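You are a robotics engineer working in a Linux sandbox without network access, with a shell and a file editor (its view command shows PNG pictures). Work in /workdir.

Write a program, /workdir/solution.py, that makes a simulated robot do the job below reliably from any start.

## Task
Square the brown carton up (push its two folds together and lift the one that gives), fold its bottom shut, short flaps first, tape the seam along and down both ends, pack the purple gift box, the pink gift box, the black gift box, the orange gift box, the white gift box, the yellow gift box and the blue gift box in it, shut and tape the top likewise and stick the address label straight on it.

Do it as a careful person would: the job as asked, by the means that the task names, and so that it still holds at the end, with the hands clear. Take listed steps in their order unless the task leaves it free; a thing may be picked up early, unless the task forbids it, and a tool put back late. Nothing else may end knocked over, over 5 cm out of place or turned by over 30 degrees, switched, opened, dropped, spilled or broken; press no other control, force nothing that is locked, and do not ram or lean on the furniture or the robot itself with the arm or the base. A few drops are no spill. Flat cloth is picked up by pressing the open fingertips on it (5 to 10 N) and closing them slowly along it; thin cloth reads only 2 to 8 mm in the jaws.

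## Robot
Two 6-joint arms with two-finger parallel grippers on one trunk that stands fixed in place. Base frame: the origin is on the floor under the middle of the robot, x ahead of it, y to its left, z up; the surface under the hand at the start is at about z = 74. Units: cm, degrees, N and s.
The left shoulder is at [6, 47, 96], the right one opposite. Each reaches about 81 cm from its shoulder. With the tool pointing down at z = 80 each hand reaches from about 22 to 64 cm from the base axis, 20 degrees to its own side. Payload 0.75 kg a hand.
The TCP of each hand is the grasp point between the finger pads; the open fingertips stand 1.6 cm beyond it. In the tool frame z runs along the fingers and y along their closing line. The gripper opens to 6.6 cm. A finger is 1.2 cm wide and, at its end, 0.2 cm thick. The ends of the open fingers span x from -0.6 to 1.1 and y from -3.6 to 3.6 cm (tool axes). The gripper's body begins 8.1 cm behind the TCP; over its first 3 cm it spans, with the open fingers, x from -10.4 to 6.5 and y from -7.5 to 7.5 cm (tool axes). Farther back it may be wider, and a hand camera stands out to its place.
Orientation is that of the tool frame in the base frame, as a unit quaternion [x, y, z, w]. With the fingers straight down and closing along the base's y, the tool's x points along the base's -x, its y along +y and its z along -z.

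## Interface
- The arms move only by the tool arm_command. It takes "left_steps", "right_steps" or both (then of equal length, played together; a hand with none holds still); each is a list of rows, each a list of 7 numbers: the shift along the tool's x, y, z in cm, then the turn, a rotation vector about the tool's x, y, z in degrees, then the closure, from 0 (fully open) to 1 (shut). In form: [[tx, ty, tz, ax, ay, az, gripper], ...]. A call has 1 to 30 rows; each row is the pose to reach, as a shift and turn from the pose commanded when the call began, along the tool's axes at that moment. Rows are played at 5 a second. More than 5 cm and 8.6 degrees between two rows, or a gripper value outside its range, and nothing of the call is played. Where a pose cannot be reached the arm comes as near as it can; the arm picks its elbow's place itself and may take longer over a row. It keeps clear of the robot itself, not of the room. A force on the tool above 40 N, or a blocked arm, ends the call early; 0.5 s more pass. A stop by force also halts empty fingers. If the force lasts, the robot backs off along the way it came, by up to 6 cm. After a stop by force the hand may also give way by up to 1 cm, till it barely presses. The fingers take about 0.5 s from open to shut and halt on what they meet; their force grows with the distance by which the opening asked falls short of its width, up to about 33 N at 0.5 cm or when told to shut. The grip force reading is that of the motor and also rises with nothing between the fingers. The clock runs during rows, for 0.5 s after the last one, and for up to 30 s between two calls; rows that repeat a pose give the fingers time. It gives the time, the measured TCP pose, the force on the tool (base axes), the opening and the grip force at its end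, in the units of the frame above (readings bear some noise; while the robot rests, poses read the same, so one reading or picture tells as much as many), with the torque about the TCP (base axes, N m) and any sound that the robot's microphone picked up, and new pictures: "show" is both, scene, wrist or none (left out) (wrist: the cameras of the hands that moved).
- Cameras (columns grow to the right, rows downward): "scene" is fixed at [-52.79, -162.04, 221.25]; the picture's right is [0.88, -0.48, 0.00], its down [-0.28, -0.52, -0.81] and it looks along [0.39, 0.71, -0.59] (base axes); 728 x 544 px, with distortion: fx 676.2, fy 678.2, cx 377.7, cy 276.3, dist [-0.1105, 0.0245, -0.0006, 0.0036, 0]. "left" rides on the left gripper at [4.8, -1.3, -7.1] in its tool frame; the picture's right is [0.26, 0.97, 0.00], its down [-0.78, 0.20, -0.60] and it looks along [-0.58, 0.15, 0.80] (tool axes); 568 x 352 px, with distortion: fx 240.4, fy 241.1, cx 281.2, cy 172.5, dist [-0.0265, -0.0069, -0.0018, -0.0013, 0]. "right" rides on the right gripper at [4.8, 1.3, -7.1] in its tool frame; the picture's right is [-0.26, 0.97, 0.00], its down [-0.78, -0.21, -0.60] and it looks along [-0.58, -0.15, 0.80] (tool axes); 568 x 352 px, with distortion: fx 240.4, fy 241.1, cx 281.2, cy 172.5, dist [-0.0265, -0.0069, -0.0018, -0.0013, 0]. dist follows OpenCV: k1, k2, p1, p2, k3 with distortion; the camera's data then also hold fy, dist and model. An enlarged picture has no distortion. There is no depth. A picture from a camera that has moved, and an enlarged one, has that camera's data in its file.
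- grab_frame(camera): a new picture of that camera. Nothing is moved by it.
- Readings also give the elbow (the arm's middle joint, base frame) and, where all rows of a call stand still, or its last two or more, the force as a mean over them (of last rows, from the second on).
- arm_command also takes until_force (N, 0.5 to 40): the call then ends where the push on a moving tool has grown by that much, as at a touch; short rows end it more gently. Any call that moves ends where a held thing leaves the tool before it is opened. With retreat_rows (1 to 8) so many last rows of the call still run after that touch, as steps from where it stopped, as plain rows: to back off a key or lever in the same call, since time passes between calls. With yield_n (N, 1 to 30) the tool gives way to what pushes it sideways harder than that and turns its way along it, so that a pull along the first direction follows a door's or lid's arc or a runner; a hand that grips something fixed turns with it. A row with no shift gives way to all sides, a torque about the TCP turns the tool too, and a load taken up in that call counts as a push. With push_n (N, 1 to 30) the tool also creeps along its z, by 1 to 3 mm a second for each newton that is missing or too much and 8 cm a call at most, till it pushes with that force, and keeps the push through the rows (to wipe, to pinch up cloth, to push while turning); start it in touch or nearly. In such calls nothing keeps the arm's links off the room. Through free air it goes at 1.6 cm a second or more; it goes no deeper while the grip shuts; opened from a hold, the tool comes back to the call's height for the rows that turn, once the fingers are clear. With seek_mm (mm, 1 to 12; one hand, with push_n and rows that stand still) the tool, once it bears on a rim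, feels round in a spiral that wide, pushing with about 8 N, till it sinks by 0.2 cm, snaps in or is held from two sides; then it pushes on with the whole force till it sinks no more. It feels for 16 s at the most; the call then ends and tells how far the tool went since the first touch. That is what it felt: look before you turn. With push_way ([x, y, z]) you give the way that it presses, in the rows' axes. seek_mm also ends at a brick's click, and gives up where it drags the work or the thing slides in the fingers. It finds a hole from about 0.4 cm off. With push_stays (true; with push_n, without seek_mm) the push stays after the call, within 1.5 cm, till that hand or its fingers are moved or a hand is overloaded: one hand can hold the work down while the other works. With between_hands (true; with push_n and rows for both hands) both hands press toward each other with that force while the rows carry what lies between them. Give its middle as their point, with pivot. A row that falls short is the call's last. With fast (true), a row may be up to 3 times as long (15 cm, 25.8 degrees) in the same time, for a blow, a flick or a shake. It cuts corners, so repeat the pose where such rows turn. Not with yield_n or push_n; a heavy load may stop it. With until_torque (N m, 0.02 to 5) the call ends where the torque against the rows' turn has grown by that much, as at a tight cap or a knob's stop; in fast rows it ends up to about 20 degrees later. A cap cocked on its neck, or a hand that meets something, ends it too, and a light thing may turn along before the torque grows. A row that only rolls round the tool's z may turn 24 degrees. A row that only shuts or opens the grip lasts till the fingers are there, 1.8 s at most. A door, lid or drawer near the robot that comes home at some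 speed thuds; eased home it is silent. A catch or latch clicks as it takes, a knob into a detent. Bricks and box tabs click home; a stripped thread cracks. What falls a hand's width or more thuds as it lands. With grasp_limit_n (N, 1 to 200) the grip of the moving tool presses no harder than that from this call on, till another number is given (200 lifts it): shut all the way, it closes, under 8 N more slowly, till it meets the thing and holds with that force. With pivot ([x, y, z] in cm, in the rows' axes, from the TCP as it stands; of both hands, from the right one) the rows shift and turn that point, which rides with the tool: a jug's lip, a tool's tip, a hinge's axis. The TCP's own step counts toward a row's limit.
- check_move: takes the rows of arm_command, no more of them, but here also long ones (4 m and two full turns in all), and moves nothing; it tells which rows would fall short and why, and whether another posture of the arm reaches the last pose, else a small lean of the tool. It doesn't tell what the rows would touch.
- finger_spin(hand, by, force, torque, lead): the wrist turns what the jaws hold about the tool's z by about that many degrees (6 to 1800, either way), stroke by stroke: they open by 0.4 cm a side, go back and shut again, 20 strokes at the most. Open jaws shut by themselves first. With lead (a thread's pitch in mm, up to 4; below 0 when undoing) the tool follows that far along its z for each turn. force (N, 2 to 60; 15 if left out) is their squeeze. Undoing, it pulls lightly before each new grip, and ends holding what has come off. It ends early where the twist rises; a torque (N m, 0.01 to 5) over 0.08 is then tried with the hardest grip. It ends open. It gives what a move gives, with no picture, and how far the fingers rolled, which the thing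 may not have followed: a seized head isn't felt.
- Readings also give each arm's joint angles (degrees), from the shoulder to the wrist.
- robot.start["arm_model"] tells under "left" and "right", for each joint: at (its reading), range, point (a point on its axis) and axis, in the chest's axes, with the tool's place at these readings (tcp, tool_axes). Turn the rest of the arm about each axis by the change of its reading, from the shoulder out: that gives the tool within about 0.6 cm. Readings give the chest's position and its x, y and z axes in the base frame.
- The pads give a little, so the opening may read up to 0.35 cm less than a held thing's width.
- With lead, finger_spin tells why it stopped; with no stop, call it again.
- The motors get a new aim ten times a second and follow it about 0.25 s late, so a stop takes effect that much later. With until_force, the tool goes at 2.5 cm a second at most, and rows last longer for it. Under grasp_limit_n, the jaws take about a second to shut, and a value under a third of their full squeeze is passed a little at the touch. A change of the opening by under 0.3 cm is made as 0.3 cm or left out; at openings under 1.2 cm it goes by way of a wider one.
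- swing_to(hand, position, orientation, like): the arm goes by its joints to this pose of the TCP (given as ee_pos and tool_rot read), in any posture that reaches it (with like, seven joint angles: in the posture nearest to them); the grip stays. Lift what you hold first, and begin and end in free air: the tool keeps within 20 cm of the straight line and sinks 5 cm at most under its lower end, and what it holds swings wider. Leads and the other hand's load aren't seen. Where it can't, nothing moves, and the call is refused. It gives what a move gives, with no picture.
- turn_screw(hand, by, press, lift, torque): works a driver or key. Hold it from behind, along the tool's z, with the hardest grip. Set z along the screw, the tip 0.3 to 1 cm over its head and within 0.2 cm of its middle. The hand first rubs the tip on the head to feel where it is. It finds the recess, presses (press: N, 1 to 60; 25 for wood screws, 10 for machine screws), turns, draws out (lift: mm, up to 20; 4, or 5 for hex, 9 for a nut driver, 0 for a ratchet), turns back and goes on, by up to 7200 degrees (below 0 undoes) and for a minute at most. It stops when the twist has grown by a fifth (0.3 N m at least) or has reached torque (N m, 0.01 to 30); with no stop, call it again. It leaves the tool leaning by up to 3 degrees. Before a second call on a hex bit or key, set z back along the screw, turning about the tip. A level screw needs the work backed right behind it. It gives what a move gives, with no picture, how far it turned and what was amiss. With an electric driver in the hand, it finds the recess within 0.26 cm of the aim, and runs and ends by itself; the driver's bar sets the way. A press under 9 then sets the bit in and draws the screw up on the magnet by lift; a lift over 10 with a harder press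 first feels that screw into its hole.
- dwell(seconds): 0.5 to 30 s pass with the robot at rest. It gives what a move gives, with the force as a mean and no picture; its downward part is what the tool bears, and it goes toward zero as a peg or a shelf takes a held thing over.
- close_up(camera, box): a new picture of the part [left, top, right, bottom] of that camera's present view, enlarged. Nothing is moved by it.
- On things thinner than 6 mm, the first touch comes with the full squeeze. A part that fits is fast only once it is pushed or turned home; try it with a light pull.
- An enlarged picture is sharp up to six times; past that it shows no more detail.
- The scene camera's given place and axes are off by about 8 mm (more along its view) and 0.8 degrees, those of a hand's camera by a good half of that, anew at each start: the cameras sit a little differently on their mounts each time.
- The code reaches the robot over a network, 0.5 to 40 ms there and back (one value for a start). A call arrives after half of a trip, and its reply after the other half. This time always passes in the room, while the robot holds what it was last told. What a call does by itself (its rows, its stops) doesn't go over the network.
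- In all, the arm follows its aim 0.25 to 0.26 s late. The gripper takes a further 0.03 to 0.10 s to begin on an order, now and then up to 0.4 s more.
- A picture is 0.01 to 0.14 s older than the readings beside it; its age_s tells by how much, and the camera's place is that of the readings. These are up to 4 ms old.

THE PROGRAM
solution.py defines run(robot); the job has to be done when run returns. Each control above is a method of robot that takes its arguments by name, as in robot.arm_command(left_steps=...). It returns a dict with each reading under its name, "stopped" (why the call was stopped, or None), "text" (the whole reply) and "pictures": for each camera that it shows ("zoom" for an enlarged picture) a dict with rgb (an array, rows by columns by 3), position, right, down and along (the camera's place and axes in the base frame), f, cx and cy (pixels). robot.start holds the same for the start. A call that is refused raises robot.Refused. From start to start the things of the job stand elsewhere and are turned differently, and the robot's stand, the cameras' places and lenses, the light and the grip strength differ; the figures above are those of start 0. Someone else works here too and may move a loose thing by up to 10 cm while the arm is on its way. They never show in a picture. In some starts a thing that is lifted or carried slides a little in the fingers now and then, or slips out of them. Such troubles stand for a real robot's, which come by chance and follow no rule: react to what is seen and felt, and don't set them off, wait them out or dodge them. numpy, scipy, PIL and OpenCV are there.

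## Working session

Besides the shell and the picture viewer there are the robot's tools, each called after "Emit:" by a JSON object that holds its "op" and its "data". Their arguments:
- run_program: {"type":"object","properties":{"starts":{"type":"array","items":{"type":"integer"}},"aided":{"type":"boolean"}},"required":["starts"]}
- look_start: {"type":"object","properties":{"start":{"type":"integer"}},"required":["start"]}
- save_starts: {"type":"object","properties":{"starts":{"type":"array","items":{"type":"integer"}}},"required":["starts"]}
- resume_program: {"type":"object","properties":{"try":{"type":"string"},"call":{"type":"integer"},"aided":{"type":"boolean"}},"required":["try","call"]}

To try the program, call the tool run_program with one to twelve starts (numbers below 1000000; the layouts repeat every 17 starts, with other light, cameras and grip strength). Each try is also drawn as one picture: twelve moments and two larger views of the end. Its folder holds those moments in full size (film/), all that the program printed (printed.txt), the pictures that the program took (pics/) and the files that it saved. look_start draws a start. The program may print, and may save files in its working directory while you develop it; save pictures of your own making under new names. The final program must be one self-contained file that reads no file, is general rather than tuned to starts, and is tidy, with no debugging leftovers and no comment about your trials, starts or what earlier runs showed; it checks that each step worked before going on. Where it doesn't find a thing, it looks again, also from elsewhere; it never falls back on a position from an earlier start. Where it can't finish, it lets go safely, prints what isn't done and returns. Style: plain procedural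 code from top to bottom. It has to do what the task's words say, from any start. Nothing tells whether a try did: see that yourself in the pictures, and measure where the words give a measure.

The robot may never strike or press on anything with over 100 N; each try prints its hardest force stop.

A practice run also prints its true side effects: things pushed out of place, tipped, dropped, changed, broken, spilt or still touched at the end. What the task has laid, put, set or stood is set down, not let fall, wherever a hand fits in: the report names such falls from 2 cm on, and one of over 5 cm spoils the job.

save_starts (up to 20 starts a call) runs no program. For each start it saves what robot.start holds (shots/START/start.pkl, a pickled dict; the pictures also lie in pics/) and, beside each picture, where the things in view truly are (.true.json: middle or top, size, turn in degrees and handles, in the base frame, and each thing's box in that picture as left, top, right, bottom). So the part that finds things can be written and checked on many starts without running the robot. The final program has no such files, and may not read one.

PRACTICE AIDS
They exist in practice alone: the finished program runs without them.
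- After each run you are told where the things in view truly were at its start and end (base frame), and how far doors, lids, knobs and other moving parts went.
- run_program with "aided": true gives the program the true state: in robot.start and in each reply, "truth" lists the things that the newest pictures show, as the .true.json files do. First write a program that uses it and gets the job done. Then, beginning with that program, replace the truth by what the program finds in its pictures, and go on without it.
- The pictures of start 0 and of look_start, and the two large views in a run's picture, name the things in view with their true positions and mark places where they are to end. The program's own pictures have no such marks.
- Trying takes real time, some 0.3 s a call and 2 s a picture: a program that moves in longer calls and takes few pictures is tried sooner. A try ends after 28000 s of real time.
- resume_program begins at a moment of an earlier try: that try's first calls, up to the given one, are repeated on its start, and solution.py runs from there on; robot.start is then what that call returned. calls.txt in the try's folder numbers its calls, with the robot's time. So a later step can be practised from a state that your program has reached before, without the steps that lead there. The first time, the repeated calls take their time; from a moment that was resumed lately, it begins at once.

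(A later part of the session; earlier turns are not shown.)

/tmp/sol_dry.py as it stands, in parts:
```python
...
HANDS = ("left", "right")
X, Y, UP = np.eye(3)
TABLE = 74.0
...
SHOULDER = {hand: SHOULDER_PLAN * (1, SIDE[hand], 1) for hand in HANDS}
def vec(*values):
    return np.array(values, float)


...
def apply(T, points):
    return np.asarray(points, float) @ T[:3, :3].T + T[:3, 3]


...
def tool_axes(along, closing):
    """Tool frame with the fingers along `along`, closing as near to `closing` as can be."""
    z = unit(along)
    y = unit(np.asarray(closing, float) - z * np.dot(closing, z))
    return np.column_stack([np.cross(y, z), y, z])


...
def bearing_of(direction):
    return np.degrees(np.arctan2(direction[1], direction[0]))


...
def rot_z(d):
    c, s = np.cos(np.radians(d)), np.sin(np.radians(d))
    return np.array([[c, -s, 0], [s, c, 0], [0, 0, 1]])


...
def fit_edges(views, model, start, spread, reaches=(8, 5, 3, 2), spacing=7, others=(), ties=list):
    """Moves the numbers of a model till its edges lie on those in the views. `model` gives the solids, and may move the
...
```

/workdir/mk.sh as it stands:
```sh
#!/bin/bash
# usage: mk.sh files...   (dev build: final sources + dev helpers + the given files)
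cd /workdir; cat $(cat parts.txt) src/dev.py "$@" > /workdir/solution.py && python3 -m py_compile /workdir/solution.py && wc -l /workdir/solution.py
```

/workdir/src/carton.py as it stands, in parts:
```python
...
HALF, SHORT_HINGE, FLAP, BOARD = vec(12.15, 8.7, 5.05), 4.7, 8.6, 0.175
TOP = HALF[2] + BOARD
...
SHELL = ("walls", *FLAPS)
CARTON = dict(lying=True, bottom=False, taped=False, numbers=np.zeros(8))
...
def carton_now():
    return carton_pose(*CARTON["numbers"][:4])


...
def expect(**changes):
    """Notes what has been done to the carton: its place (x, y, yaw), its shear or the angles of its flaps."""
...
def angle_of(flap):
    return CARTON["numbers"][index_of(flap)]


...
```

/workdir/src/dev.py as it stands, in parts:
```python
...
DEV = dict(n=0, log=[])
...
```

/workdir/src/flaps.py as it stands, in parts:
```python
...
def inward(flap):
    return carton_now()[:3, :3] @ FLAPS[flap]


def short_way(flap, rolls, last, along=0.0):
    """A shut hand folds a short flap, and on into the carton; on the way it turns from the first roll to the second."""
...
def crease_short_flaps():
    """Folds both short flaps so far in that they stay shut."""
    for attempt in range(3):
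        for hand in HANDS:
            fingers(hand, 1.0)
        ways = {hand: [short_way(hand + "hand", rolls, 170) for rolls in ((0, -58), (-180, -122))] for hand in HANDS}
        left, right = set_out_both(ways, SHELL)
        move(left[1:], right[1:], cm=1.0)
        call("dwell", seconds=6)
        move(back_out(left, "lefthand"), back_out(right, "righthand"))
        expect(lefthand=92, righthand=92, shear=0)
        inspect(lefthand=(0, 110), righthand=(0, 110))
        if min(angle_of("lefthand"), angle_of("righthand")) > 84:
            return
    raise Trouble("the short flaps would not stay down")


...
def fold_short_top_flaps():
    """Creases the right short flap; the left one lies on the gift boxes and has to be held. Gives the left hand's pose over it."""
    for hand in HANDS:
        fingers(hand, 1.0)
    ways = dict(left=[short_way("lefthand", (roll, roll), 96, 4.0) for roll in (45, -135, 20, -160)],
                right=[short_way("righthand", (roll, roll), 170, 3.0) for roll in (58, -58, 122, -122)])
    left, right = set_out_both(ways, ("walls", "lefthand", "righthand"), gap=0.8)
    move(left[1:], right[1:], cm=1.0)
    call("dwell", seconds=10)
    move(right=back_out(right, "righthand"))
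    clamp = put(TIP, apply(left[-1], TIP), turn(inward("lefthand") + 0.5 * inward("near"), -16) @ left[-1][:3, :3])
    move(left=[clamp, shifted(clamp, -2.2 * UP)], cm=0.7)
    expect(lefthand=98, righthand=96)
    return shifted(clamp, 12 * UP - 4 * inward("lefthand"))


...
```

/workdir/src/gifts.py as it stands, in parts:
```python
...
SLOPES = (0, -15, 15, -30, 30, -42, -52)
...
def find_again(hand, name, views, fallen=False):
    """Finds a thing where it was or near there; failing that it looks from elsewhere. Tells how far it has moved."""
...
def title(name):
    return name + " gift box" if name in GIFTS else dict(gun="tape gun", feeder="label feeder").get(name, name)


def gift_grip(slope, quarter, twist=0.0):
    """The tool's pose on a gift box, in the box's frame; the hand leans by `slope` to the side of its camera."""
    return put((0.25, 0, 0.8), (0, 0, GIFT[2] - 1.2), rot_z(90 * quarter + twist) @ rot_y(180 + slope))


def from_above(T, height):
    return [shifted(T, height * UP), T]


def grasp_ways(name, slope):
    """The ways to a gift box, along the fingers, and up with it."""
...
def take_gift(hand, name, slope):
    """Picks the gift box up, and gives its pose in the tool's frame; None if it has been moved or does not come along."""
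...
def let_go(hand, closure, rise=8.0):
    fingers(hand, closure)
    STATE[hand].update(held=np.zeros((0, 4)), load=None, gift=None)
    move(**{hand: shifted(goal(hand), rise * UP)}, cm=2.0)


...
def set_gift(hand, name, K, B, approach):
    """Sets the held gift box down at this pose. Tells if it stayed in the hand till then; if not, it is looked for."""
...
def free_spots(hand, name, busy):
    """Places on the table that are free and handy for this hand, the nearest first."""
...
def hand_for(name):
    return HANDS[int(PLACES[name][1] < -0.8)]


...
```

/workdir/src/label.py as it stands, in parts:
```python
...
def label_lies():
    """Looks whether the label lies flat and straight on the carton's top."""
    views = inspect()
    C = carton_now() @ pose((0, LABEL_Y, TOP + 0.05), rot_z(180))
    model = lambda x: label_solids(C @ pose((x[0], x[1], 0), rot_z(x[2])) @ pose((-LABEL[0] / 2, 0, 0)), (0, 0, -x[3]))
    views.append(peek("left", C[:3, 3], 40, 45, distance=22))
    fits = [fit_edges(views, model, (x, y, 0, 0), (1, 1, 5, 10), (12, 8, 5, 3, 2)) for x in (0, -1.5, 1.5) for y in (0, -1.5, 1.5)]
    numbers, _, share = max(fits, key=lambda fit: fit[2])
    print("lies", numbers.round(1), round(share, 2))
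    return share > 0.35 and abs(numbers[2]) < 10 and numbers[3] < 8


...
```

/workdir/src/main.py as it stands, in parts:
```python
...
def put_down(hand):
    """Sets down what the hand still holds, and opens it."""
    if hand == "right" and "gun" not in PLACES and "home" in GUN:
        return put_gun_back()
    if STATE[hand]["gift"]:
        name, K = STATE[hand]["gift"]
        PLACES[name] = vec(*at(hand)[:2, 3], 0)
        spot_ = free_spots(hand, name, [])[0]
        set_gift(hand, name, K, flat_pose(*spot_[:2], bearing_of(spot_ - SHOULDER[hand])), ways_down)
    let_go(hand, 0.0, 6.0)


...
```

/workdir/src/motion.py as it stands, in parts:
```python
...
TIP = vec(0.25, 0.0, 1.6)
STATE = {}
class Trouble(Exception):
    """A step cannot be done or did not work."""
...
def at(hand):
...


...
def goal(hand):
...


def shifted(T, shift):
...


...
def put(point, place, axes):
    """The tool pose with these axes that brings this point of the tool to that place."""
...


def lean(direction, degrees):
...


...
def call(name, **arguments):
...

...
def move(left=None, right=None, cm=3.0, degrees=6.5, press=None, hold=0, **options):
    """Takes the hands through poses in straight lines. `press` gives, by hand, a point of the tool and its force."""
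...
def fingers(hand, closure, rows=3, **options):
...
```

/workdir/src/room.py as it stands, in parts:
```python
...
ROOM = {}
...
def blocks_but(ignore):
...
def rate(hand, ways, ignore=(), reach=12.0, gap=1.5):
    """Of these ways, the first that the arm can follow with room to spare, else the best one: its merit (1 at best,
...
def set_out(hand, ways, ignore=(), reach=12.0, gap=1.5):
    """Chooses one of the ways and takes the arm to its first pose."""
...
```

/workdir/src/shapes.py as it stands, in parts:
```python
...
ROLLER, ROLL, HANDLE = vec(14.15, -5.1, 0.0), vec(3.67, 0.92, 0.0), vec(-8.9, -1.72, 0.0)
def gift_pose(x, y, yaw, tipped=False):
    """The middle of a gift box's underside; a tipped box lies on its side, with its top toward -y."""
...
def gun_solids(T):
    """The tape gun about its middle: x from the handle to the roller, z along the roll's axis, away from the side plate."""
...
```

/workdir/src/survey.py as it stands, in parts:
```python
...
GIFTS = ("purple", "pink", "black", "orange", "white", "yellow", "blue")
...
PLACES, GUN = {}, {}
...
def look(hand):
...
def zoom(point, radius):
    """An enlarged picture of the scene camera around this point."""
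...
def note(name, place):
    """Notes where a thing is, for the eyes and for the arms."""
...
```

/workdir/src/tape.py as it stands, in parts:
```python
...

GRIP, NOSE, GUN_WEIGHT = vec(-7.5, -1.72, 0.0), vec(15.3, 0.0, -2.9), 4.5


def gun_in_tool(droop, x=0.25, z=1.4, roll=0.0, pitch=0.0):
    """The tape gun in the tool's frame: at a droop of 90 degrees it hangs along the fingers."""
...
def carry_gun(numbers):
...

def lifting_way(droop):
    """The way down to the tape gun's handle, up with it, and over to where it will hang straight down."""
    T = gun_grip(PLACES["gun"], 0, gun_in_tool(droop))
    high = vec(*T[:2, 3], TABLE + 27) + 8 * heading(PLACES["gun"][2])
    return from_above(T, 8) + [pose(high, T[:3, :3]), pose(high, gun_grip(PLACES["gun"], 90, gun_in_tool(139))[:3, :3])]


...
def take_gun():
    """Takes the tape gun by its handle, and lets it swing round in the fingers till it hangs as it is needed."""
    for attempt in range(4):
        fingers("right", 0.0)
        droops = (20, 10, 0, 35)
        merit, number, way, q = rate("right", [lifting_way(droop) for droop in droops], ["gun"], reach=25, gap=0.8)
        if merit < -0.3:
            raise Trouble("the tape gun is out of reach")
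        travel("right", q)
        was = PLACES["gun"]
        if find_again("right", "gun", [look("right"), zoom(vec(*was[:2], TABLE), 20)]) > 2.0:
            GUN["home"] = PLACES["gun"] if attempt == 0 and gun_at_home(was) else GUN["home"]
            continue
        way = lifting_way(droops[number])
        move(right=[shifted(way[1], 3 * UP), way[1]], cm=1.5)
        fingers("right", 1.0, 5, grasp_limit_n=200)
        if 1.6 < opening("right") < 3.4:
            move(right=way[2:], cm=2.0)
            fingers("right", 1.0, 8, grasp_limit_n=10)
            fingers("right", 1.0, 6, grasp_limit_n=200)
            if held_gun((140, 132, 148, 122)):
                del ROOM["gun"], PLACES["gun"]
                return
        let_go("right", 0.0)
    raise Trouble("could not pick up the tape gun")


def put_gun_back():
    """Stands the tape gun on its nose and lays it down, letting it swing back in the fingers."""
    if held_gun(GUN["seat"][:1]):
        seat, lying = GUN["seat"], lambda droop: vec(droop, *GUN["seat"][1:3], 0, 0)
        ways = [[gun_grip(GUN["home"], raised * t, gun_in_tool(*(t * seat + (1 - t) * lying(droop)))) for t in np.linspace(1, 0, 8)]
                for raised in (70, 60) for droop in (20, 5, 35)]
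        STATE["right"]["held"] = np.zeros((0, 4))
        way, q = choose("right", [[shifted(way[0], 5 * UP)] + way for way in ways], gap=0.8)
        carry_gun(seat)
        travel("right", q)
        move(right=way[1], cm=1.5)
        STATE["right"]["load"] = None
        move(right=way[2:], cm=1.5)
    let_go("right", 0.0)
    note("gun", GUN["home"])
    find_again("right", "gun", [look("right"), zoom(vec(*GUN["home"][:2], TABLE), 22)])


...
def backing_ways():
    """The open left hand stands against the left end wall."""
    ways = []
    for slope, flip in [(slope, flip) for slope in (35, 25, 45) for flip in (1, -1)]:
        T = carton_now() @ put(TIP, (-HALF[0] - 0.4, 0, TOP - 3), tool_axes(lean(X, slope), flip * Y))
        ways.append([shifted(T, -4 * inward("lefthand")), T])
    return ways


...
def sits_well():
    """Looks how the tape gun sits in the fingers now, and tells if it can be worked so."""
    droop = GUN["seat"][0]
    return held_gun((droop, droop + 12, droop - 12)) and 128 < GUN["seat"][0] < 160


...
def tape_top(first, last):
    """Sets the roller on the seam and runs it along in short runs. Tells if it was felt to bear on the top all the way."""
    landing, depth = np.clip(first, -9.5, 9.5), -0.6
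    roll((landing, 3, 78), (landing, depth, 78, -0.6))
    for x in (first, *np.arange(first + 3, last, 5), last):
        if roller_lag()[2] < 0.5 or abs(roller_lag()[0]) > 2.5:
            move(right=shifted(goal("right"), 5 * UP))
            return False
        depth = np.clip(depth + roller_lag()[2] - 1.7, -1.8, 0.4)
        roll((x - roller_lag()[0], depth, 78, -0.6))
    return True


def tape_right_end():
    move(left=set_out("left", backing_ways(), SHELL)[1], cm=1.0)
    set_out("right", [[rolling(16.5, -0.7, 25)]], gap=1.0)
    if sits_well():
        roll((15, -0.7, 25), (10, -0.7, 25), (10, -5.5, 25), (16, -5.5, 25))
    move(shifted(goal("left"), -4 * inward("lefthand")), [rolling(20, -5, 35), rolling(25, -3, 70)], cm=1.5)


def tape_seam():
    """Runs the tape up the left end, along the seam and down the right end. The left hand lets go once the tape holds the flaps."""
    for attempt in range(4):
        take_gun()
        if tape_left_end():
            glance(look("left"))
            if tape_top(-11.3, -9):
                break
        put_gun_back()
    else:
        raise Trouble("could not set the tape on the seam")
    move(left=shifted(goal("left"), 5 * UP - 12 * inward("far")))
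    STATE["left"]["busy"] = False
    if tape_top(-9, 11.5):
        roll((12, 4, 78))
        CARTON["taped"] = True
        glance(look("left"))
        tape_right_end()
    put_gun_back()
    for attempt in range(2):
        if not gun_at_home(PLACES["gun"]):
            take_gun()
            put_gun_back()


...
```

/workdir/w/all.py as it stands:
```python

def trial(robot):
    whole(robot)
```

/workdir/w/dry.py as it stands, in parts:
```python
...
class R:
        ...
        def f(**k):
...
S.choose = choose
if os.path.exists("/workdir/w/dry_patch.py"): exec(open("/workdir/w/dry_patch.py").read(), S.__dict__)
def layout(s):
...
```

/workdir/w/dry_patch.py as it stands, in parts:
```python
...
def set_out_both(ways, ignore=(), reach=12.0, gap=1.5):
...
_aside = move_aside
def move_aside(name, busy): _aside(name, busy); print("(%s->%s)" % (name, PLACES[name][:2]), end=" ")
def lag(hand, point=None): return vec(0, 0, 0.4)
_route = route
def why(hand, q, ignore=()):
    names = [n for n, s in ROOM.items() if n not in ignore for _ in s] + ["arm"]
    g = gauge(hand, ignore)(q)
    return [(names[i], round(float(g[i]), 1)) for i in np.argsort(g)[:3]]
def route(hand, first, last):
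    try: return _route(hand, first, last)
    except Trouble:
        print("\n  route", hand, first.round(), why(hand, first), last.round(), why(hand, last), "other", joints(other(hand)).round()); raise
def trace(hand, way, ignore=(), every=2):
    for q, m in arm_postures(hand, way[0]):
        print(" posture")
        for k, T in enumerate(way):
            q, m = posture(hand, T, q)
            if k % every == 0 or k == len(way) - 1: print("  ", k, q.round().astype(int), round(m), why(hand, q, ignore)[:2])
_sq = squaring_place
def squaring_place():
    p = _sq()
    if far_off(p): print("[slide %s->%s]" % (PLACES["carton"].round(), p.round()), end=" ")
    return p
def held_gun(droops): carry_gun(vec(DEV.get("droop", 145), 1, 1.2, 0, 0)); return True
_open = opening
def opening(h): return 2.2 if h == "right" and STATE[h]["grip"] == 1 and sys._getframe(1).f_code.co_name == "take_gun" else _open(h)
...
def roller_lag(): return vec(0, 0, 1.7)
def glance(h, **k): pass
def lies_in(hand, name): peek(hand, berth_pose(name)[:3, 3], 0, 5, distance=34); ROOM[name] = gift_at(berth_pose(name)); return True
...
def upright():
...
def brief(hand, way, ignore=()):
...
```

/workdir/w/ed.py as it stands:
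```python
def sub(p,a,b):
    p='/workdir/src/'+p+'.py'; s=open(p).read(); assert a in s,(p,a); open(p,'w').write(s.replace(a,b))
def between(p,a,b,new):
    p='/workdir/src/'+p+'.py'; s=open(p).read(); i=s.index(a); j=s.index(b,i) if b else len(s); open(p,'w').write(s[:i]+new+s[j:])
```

```bash
cd /workdir; cat > /tmp/p1.py <<'EOF'
import sys; sys.path.insert(0,'/workdir/w')
from ed import *
between('tape', 'def held_gun(droops):', 'def lifting_way(droop):', '''def held_gun():
    """Tells if the tape gun is in the right hand, and notes how it sits there where the cameras show that clearly."""
    if not 1.6 < opening("right") < 3.4:
        return False
    STATE["right"]["held"] = np.zeros((0, 4))
    T, best = at("right"), (0.3, GUN["seat"])
    views = [look("left"), zoom(apply(T @ gun_in_tool(*GUN["seat"]), ROLL), 22)]
    for change in (0, -8, 8, -17, 17):
        numbers, errors, share = fit_edges(views, lambda x: gun_solids(T @ gun_in_tool(*x)), (GUN["seat"][0] + change, *HANGING[1:]),
                                           (8, 0.3, 0.3, 1, 1), (16, 10, 6, 4, 3, 2), others=blocks_but(["gun"]))
        print("gun", numbers.round(1), round(errors[0], 1), round(share, 2)) if change == 0 or (errors[0] < 1.0 and share - abs(change) / 100 > best[0]) else None
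        if errors[0] < 1.0:
            best = max(best, (share - abs(change) / 100, numbers), key=lambda item: item[0])
    carry_gun(best[1])
    return True


''')
sub('tape', 'GRIP, NOSE, GUN_WEIGHT = vec(-7.5, -1.72, 0.0), vec(15.3, 0.0, -2.9), 4.5', 'GRIP, NOSE, GUN_WEIGHT = vec(-7.5, -1.72, 0.0), vec(15.3, 0.0, -2.9), 4.5\nHANGING = vec(143.0, 0.8, 1.2, 0.0, 0.0)')
sub('tape', '''            if held_gun((140, 132, 148, 122)):
''', '''            GUN["seat"] = HANGING
            if held_gun():
''')
sub('tape', 'if held_gun(GUN["seat"][:1]):', 'if held_gun():')
sub('tape', '''    droop = GUN["seat"][0]
    return held_gun((droop, droop + 12, droop - 12)) and 128''', '''    return held_gun() and 128''')
sub('tape', '(landing, depth, 78, -0.6))', '(landing, depth, 78, -0.9))')
sub('tape', 'depth, 78, -0.6))', 'depth, 78, -0.9))')
sub('tape', '''def tape_right_end():''', '''def tape_holds():
    """Eases both hands off the flaps and looks whether the tape keeps them down; if not, the left hand presses them down again."""
    holding = goal("left")
    move(shifted(at("left"), 2.5 * UP), shifted(goal("right"), 4 * UP))
    glance(look("left"), near=(58, 90), far=(58, 90))
    holds = min(angle_of("near"), angle_of("far")) > 76
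    expect(near=90, far=90)
    if not holds:
        move(left=holding, cm=1.0)
    return holds


def tape_right_end():''')
sub('tape', 'if tape_top(-11.3, -9):', 'if tape_top(-11.3, -9) and (attempt == 3 or tape_holds()):')
sub('flaps', '''for roll in (45, -135, 20, -160)],
                right=[short_way("righthand", (roll, roll), 170, 3.0) for roll in (58, -58, 122, -122)])''', '''for roll in (45, 65, -160, 20, -135)],
                right=[short_way("righthand", (roll, roll), 170, along) for along in (3.0, 0.0) for roll in (58, -58, 122, 40)])''')
between('gifts', 'def move_aside(name, busy):', None, '''def move_aside(name, busy):
    """Puts a gift box upright on a free and handy place, off these blocks. One that lies on its side where the hand
    has no room to lean is first brought out as it lies."""
    for attempt in range(6):
        hand = hand_for(name)
        fingers(hand, 0.0)
        merit = lambda slope: min(rate(hand, grasp_ways(name, slope), [name], gap=0.8)[0], 0.6 if slope in SLOPES else 0.2) - abs(slope) / 500
        slope = max(SLOPES + (-75, -90, -105) * (len(PLACES[name]) > 3), key=merit)
        tipped = () if slope in SLOPES else (1,)
        places = [vec(*spot_[:2], bearing_of(spot_ - SHOULDER[hand]) - 90 * len(tipped), *tipped) for spot_ in free_spots(hand, name, busy)[:30]]
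        grips = [gift_pose(*place) @ gift_grip(max(slope, min(SLOPES)), quarter) for place in places for quarter in range(4)]
        room, number = rate(hand, [from_above(T, 7) for T in grips], [name])[:2]
        if room < 0:
            raise Trouble("there is no room for the %s" % title(name))
        K = take_gift(hand, name, slope)
        if K is not None and set_gift(hand, name, K, gift_pose(*places[number // 4]), ways_down):
            note(name, places[number // 4])
            find_again(hand, name, [look(hand)])
            if len(PLACES[name]) == 3:
                return
    raise Trouble("could not move the %s" % title(name))
''')
sub('label', 'numbers[3] < 8', 'numbers[3] < 11')
sub('main', '''    let_go(hand, 0.0, 6.0)
''', '''    let_go(hand, min(STATE[hand]["grip"], 0.5), 6.0 * (at(hand)[2, 3] < TABLE + 22))
''')
EOF
python3 /tmp/p1.py; sed -i 's/^def held_gun(droops): /def held_gun(): /; s/^def glance(h, \*\*k): pass/def glance(h, **k): expect(**{n: 90 for n in k if n in ("near", "far")})/' w/dry_patch.py; ./mk.sh; grep -n "0\.9))" src/tape.py
cat > /tmp/scan.py <<'EOF'
import itertools
upright(); GUN["home"] = PLACES["gun"]
for n in GIFTS: PLACES.pop(n); ROOM.pop(n)
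DEV["tell"] = -0.05
q0 = {h: dict(STATE[h]) for h in HANDS}; room0 = dict(ROOM); places0 = dict(PLACES)
for x, y, yaw in POSES:
    for h in HANDS: STATE[h] = dict(q0[h])
    ROOM.clear(); ROOM.update(room0); PLACES.clear(); PLACES.update(places0); CARTON["taped"] = False
    expect(place=(x, y, yaw), near=-42, far=-42, lefthand=0, righthand=0)
    for step in ("fold_top_flaps", "tape_shut", "stick_label"):
        try: globals()[step]()
        except Trouble as e:
            import traceback; print("\n", (x, y, yaw), "TROUBLE", e, [f.name for f in traceback.extract_tb(e.__traceback__)][1:]); break
EOF
(OMP_NUM_THREADS=1 timeout 550 python3 -u w/dry.py 'POSES=[(x,y,a) for x in (35,39) for y in (-5,-1) for a in (-56,-44)]; exec(open("/tmp/scan.py").read())' 2 > /tmp/a.txt 2>&1 & OMP_NUM_THREADS=1 timeout 550 python3 -u w/dry.py 'POSES=[(37.4,-2.6,-47.3),(37,-3,-44),(37,-3,-56),(35,-3,-50),(39,-3,-50),(37,-5,-50),(37,-1,-50),(41,-3,-50)]; exec(open("/tmp/scan.py").read())' 2 > /tmp/b.txt 2>&1; wait); cat /tmp/a.txt /tmp/b.txt | cut -c1-400
```

```text
2426 /workdir/solution.py
140:    roll((landing, 3, 78), (landing, depth, 78, -0.9))
146:        roll((x - roller_lag()[0], depth, 78, -0.9))
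start 2 [label (40, -35, 1)]    [tape_right_end left merit -1.00 #2 q [ 73  18 118 -29  25  53]]

 (35, -5, -44) TROUBLE the left hand cannot get there ['tape_shut', 'tape_seam', 'tape_right_end', 'set_out', 'choose']
[label (40, -35, 1)]    [tape_right_end left merit -1.00 #2 q [ 71  13 126 -32  21  55]]

 (35, -1, -44) TROUBLE the left hand cannot get there ['tape_shut', 'tape_seam', 'tape_right_end', 'set_out', 'choose']
[label (40, -35, 1)] [label (40, -35, 1)] [label (40, -35, 1)] [[np.float64(1.0), np.float64(1.0), np.float64(1.0), np.float64(1.0), np.float64(1.0)], [-9.0, -9.0, -9.0, -9.0, -9.0, -9.0, -9.0, -9.0]]

 (39, -1, -44) TROUBLE the hands cannot get there together ['fold_top_flaps', 'fold_short_top_flaps', 'set_out_both', 'set_out_both']
ok 676 calls 97s
start 2 [label (40, -35, 1)]    [tape_right_end left merit -0.33 #2 q [ 69  17 120 -28  22  48]]

 (37, -3, -44) TROUBLE the left hand cannot get there ['tape_shut', 'tape_seam', 'tape_right_end', 'set_out', 'choose']
[label (40, -35, 1)]    [tape_right_end left merit -0.73 #2 q [ 67  14 124 -23  19  38]]

 (35, -3, -50) TROUBLE the left hand cannot get there ['tape_shut', 'tape_seam', 'tape_right_end', 'set_out', 'choose']
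[label (40, -35, 1)] [label (40, -35, 1)] [label (40, -35, 1)] [label (40, -35, 1)] ok 789 calls 113s
```

```bash
cd /workdir; for r in runs/106_start* runs/103_start{1,9}; do echo $r $(grep -E "^(inspect|glance)" $r/printed.txt | sed 's/\[ */[/' | awk '{print $2,$3,$4}' | tr -d '[' | awk 'NR>3 && $3>-70 {if(!n++){a=b=$1;c=d=$2;e=f=$3} if($1<a)a=$1; if($1>b)b=$1; if($2<c)c=$2; if($2>d)d=$2; if($3<e)e=$3; if($3>f)f=$3} END{print "x",a,b,"y",c,d,"yaw",e,f}'); done
cat > /tmp/s2.py <<'EOF'
upright()
for n in GIFTS: PLACES.pop(n); ROOM.pop(n)
for place in ((35,-5,-44),(35,-3,-50),(37,-3,-44),(37,-3,-50),(39,-1,-56)):
    expect(place=place, near=90, far=90, lefthand=90, righthand=90); fingers("left", 0)
    print(place)
    for slant in (0, -25, 25):
        print("  ", slant, [max((brief("left", [shifted(T, -4 * inward("lefthand")), T], SHELL) for flip in (1, -1) for T in [carton_now() @ put(TIP, (-HALF[0] - 0.4, 0, TOP - 3), tool_axes(lean(rot_z(slant) @ X, slope), flip * Y))]), key=lambda o: -9 if o is None else min(o[0] / 12, o[1][1] / 1.5))[:2] for slope in (15, 25, 35, 45)])
EOF
OMP_NUM_THREADS=1 python3 -u w/dry.py 'exec(open("/tmp/s2.py").read())' 2 | tr -d "'"
```

```text
runs/106_start0 x 36.3 37.9 y -3.2 -1.6 yaw -50.8 -48.
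runs/106_start11 x 36.5 37.3 y -3.1 -1.8 yaw -51.7 -49.5
runs/106_start2 x 37. 37.8 y -3.3 -2.2 yaw -50. -46.7
runs/106_start3 x 36.7 38.9 y -3. -0.5 yaw -52.3 -46.2
runs/106_start4 x 37.2 38.3 y -4.1 -1.9 yaw -51.7 -49.
runs/106_start5 x 38. 38.1 y -1.9 -1.9 yaw -52.5 -52.3
runs/106_start6 x 36.2 37.9 y -3.9 -1.4 yaw -55.4 -46.7
runs/106_start7 x 35.7 39. y -3.1 -1.2 yaw -56. -49.3
runs/103_start1 x 36. 37.6 y -3.5 -1.7 yaw -52.7 -49.3
runs/103_start9 x 35.9 38.2 y -3.4 -1.4 yaw -51.6 -49.
start 2 (35, -5, -44)
   0 [(35, (stand, -1.1)), (36, (stand, -1.5)), (33, (stand, -1.8)), (36, (stand, -2.6))]
   -25 [(35, (stand, -0.8)), (35, (stand, -1.1)), (31, (stand, -1.4)), (3, (stand, -2.2))]
   25 [(35, (stand, -1.2)), (36, (stand, -1.7)), (36, (stand, -2.5)), (36, (stand, -3.3))]
(35, -3, -50)
   0 [(35, (stand, -0.4)), (36, (stand, -1.1)), (29, (stand, -1.7)), (22, (stand, -2.6))]
   -25 [(35, (stand, 0.2)), (35, (stand, -0.1)), (29, (stand, -0.6)), (33, (stand, -2.1))]
   25 [(35, (stand, -0.9)), (35, (stand, -1.6)), (36, (stand, -2.0)), (36, (stand, -2.8))]
(37, -3, -44)
   0 [(35, (stand, 0.2)), (36, (stand, -0.5)), (32, (stand, -0.9)), (33, (stand, -2.6))]
   -25 [(35, (stand, 0.8)), (35, (stand, 0.4)), (23, (stand, -0.5)), (15, (stand, -2.2))]
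   25 [(35, (stand, -0.1)), (36, (stand, -0.7)), (36, (stand, -1.7)), (36, (stand, -2.8))]
(37, -3, -50)
   0 [(35, (stand, 1.3)), (35, (stand, 0.4)), (28, (stand, -0.9)), (20, (stand, -2.6))]
   -25 [(35, (stand, 1.9)), (35, (stand, 1.6)), (31, (stand, 0.5)), (34, (stand, -0.3))]
   25 [(35, (stand, 0.7)), (35, (stand, -0.5)), (36, (stand, -1.5)), (36, (stand, -2.8))]
(39, -1, -56)Traceback (most recent call last):
  File "/workdir/w/dry.py", line 45, in <module>
    try: exec(sys.argv[1], S.__dict__); print("ok", S.DEV["n"], "calls %.0fs" % (time.process_time() - t))
         ~~~~^^^^^^^^^^^^^^^^^^^^^^^^^
  File "<string>", line 1, in <module>
  File "<string>", line 7, in <module>
TypeError: 'NoneType' object is not subscriptable
```

```bash
cd /workdir; cat > /tmp/p2.py <<'EOF'
import sys; sys.path.insert(0,'/workdir/w')
from ed import *
between('flaps', '    ways = dict(left=[short_way("lefthand", (roll, roll), 96', '    move(left[1:], right[1:], cm=1.0)\n    call("dwell", seconds=10)', '''    ignore = ("walls", "lefthand", "righthand")
    lefts = [short_way("lefthand", (roll, roll), 96, 4.0) for roll in (45, 65, -160, 20, -135)]
    rights = [short_way("righthand", (roll, roll), 170, along) for along in (3.0, 0.0, -3.0) for roll in (58, -58, 122, 40)]
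    facing_left = rate("right", rights[:8], (*ignore, "left"), gap=0.8)[0] > 0.4
    left, right = set_out_both(dict(left=lefts, right=rights[:8] if facing_left else rights), ignore, gap=0.8)
''')
sub('tape', '''        ways.append([shifted(T, -4 * inward("lefthand")), T])''', '''        ways.append([shifted(T, 6 * UP - 2.5 * inward("lefthand")), shifted(T, -1.5 * inward("lefthand")), T])''')
sub('tape', 'set_out("left", backing_ways(), SHELL)[1], cm=1.0)', 'backing[1:], cm=1.0)')
sub('tape', 'def tape_right_end():\n', 'def tape_right_end():\n    backing = set_out("left", backing_ways(), SHELL)\n')
sub('tape', 'move(shifted(goal("left"), -4 * inward("lefthand")), [', 'move(backing[1::-1], [')
sub('tape', 'for slope in (35, 25, 45) for flip in (1, -1)]:\n        T = carton_now() @ put(TIP, (-HALF[0]', 'for slope in (35, 25, 45, 15) for flip in (1, -1)]:\n        T = carton_now() @ put(TIP, (-HALF[0]')
EOF
python3 /tmp/p2.py; ./mk.sh
(OMP_NUM_THREADS=1 timeout 570 python3 -u w/dry.py 'POSES=[(x,y,a) for x in (35,39) for y in (-5,-1) for a in (-56,-44)]+[(38.4,-1.6,-44),(38,-2,-46),(39,0,-50)]; exec(open("/tmp/scan.py").read())' 2 > /tmp/a.txt 2>&1 & OMP_NUM_THREADS=1 timeout 570 python3 -u w/dry.py 'POSES=[(37.4,-2.6,-47.3),(37,-3,-44),(37,-3,-56),(35,-3,-50),(39,-3,-50),(37,-5,-50),(37,-1,-50),(41,-3,-50),(38,-1.5,-48),(38,-3,-45),(36,-1,-46)]; exec(open("/tmp/scan.py").read())' 2 > /tmp/b.txt 2>&1; wait); cat /tmp/a.txt /tmp/b.txt | sed 's/\[label[^]]*\]//g' | cut -c1-300
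```

```text
2429 /workdir/solution.py
start 2            ok 1249 calls 126s
start 2            ok 1255 calls 139s
```

```bash
cd /workdir; sed -i 's/facing_left = rate/in_line = rate/; s/if facing_left else/if in_line else/' src/flaps.py; ./mk.sh w/all.py; cat sum.sh
```

```text
2432 /workdir/solution.py
#!/bin/bash
# usage: sum.sh RUN [lines] [width]: the tail of each start's print-out
for d in /workdir/runs/$(printf %03d $1)_start*; do echo "--- $(basename $d)"; grep -v '^ *$' $d/printed.txt | sed 's/np.float64//g; s/  */ /g; s/CHECKPOINT /ck/' | tail -${2:-4} | cut -c1-${3:-200}; done
```

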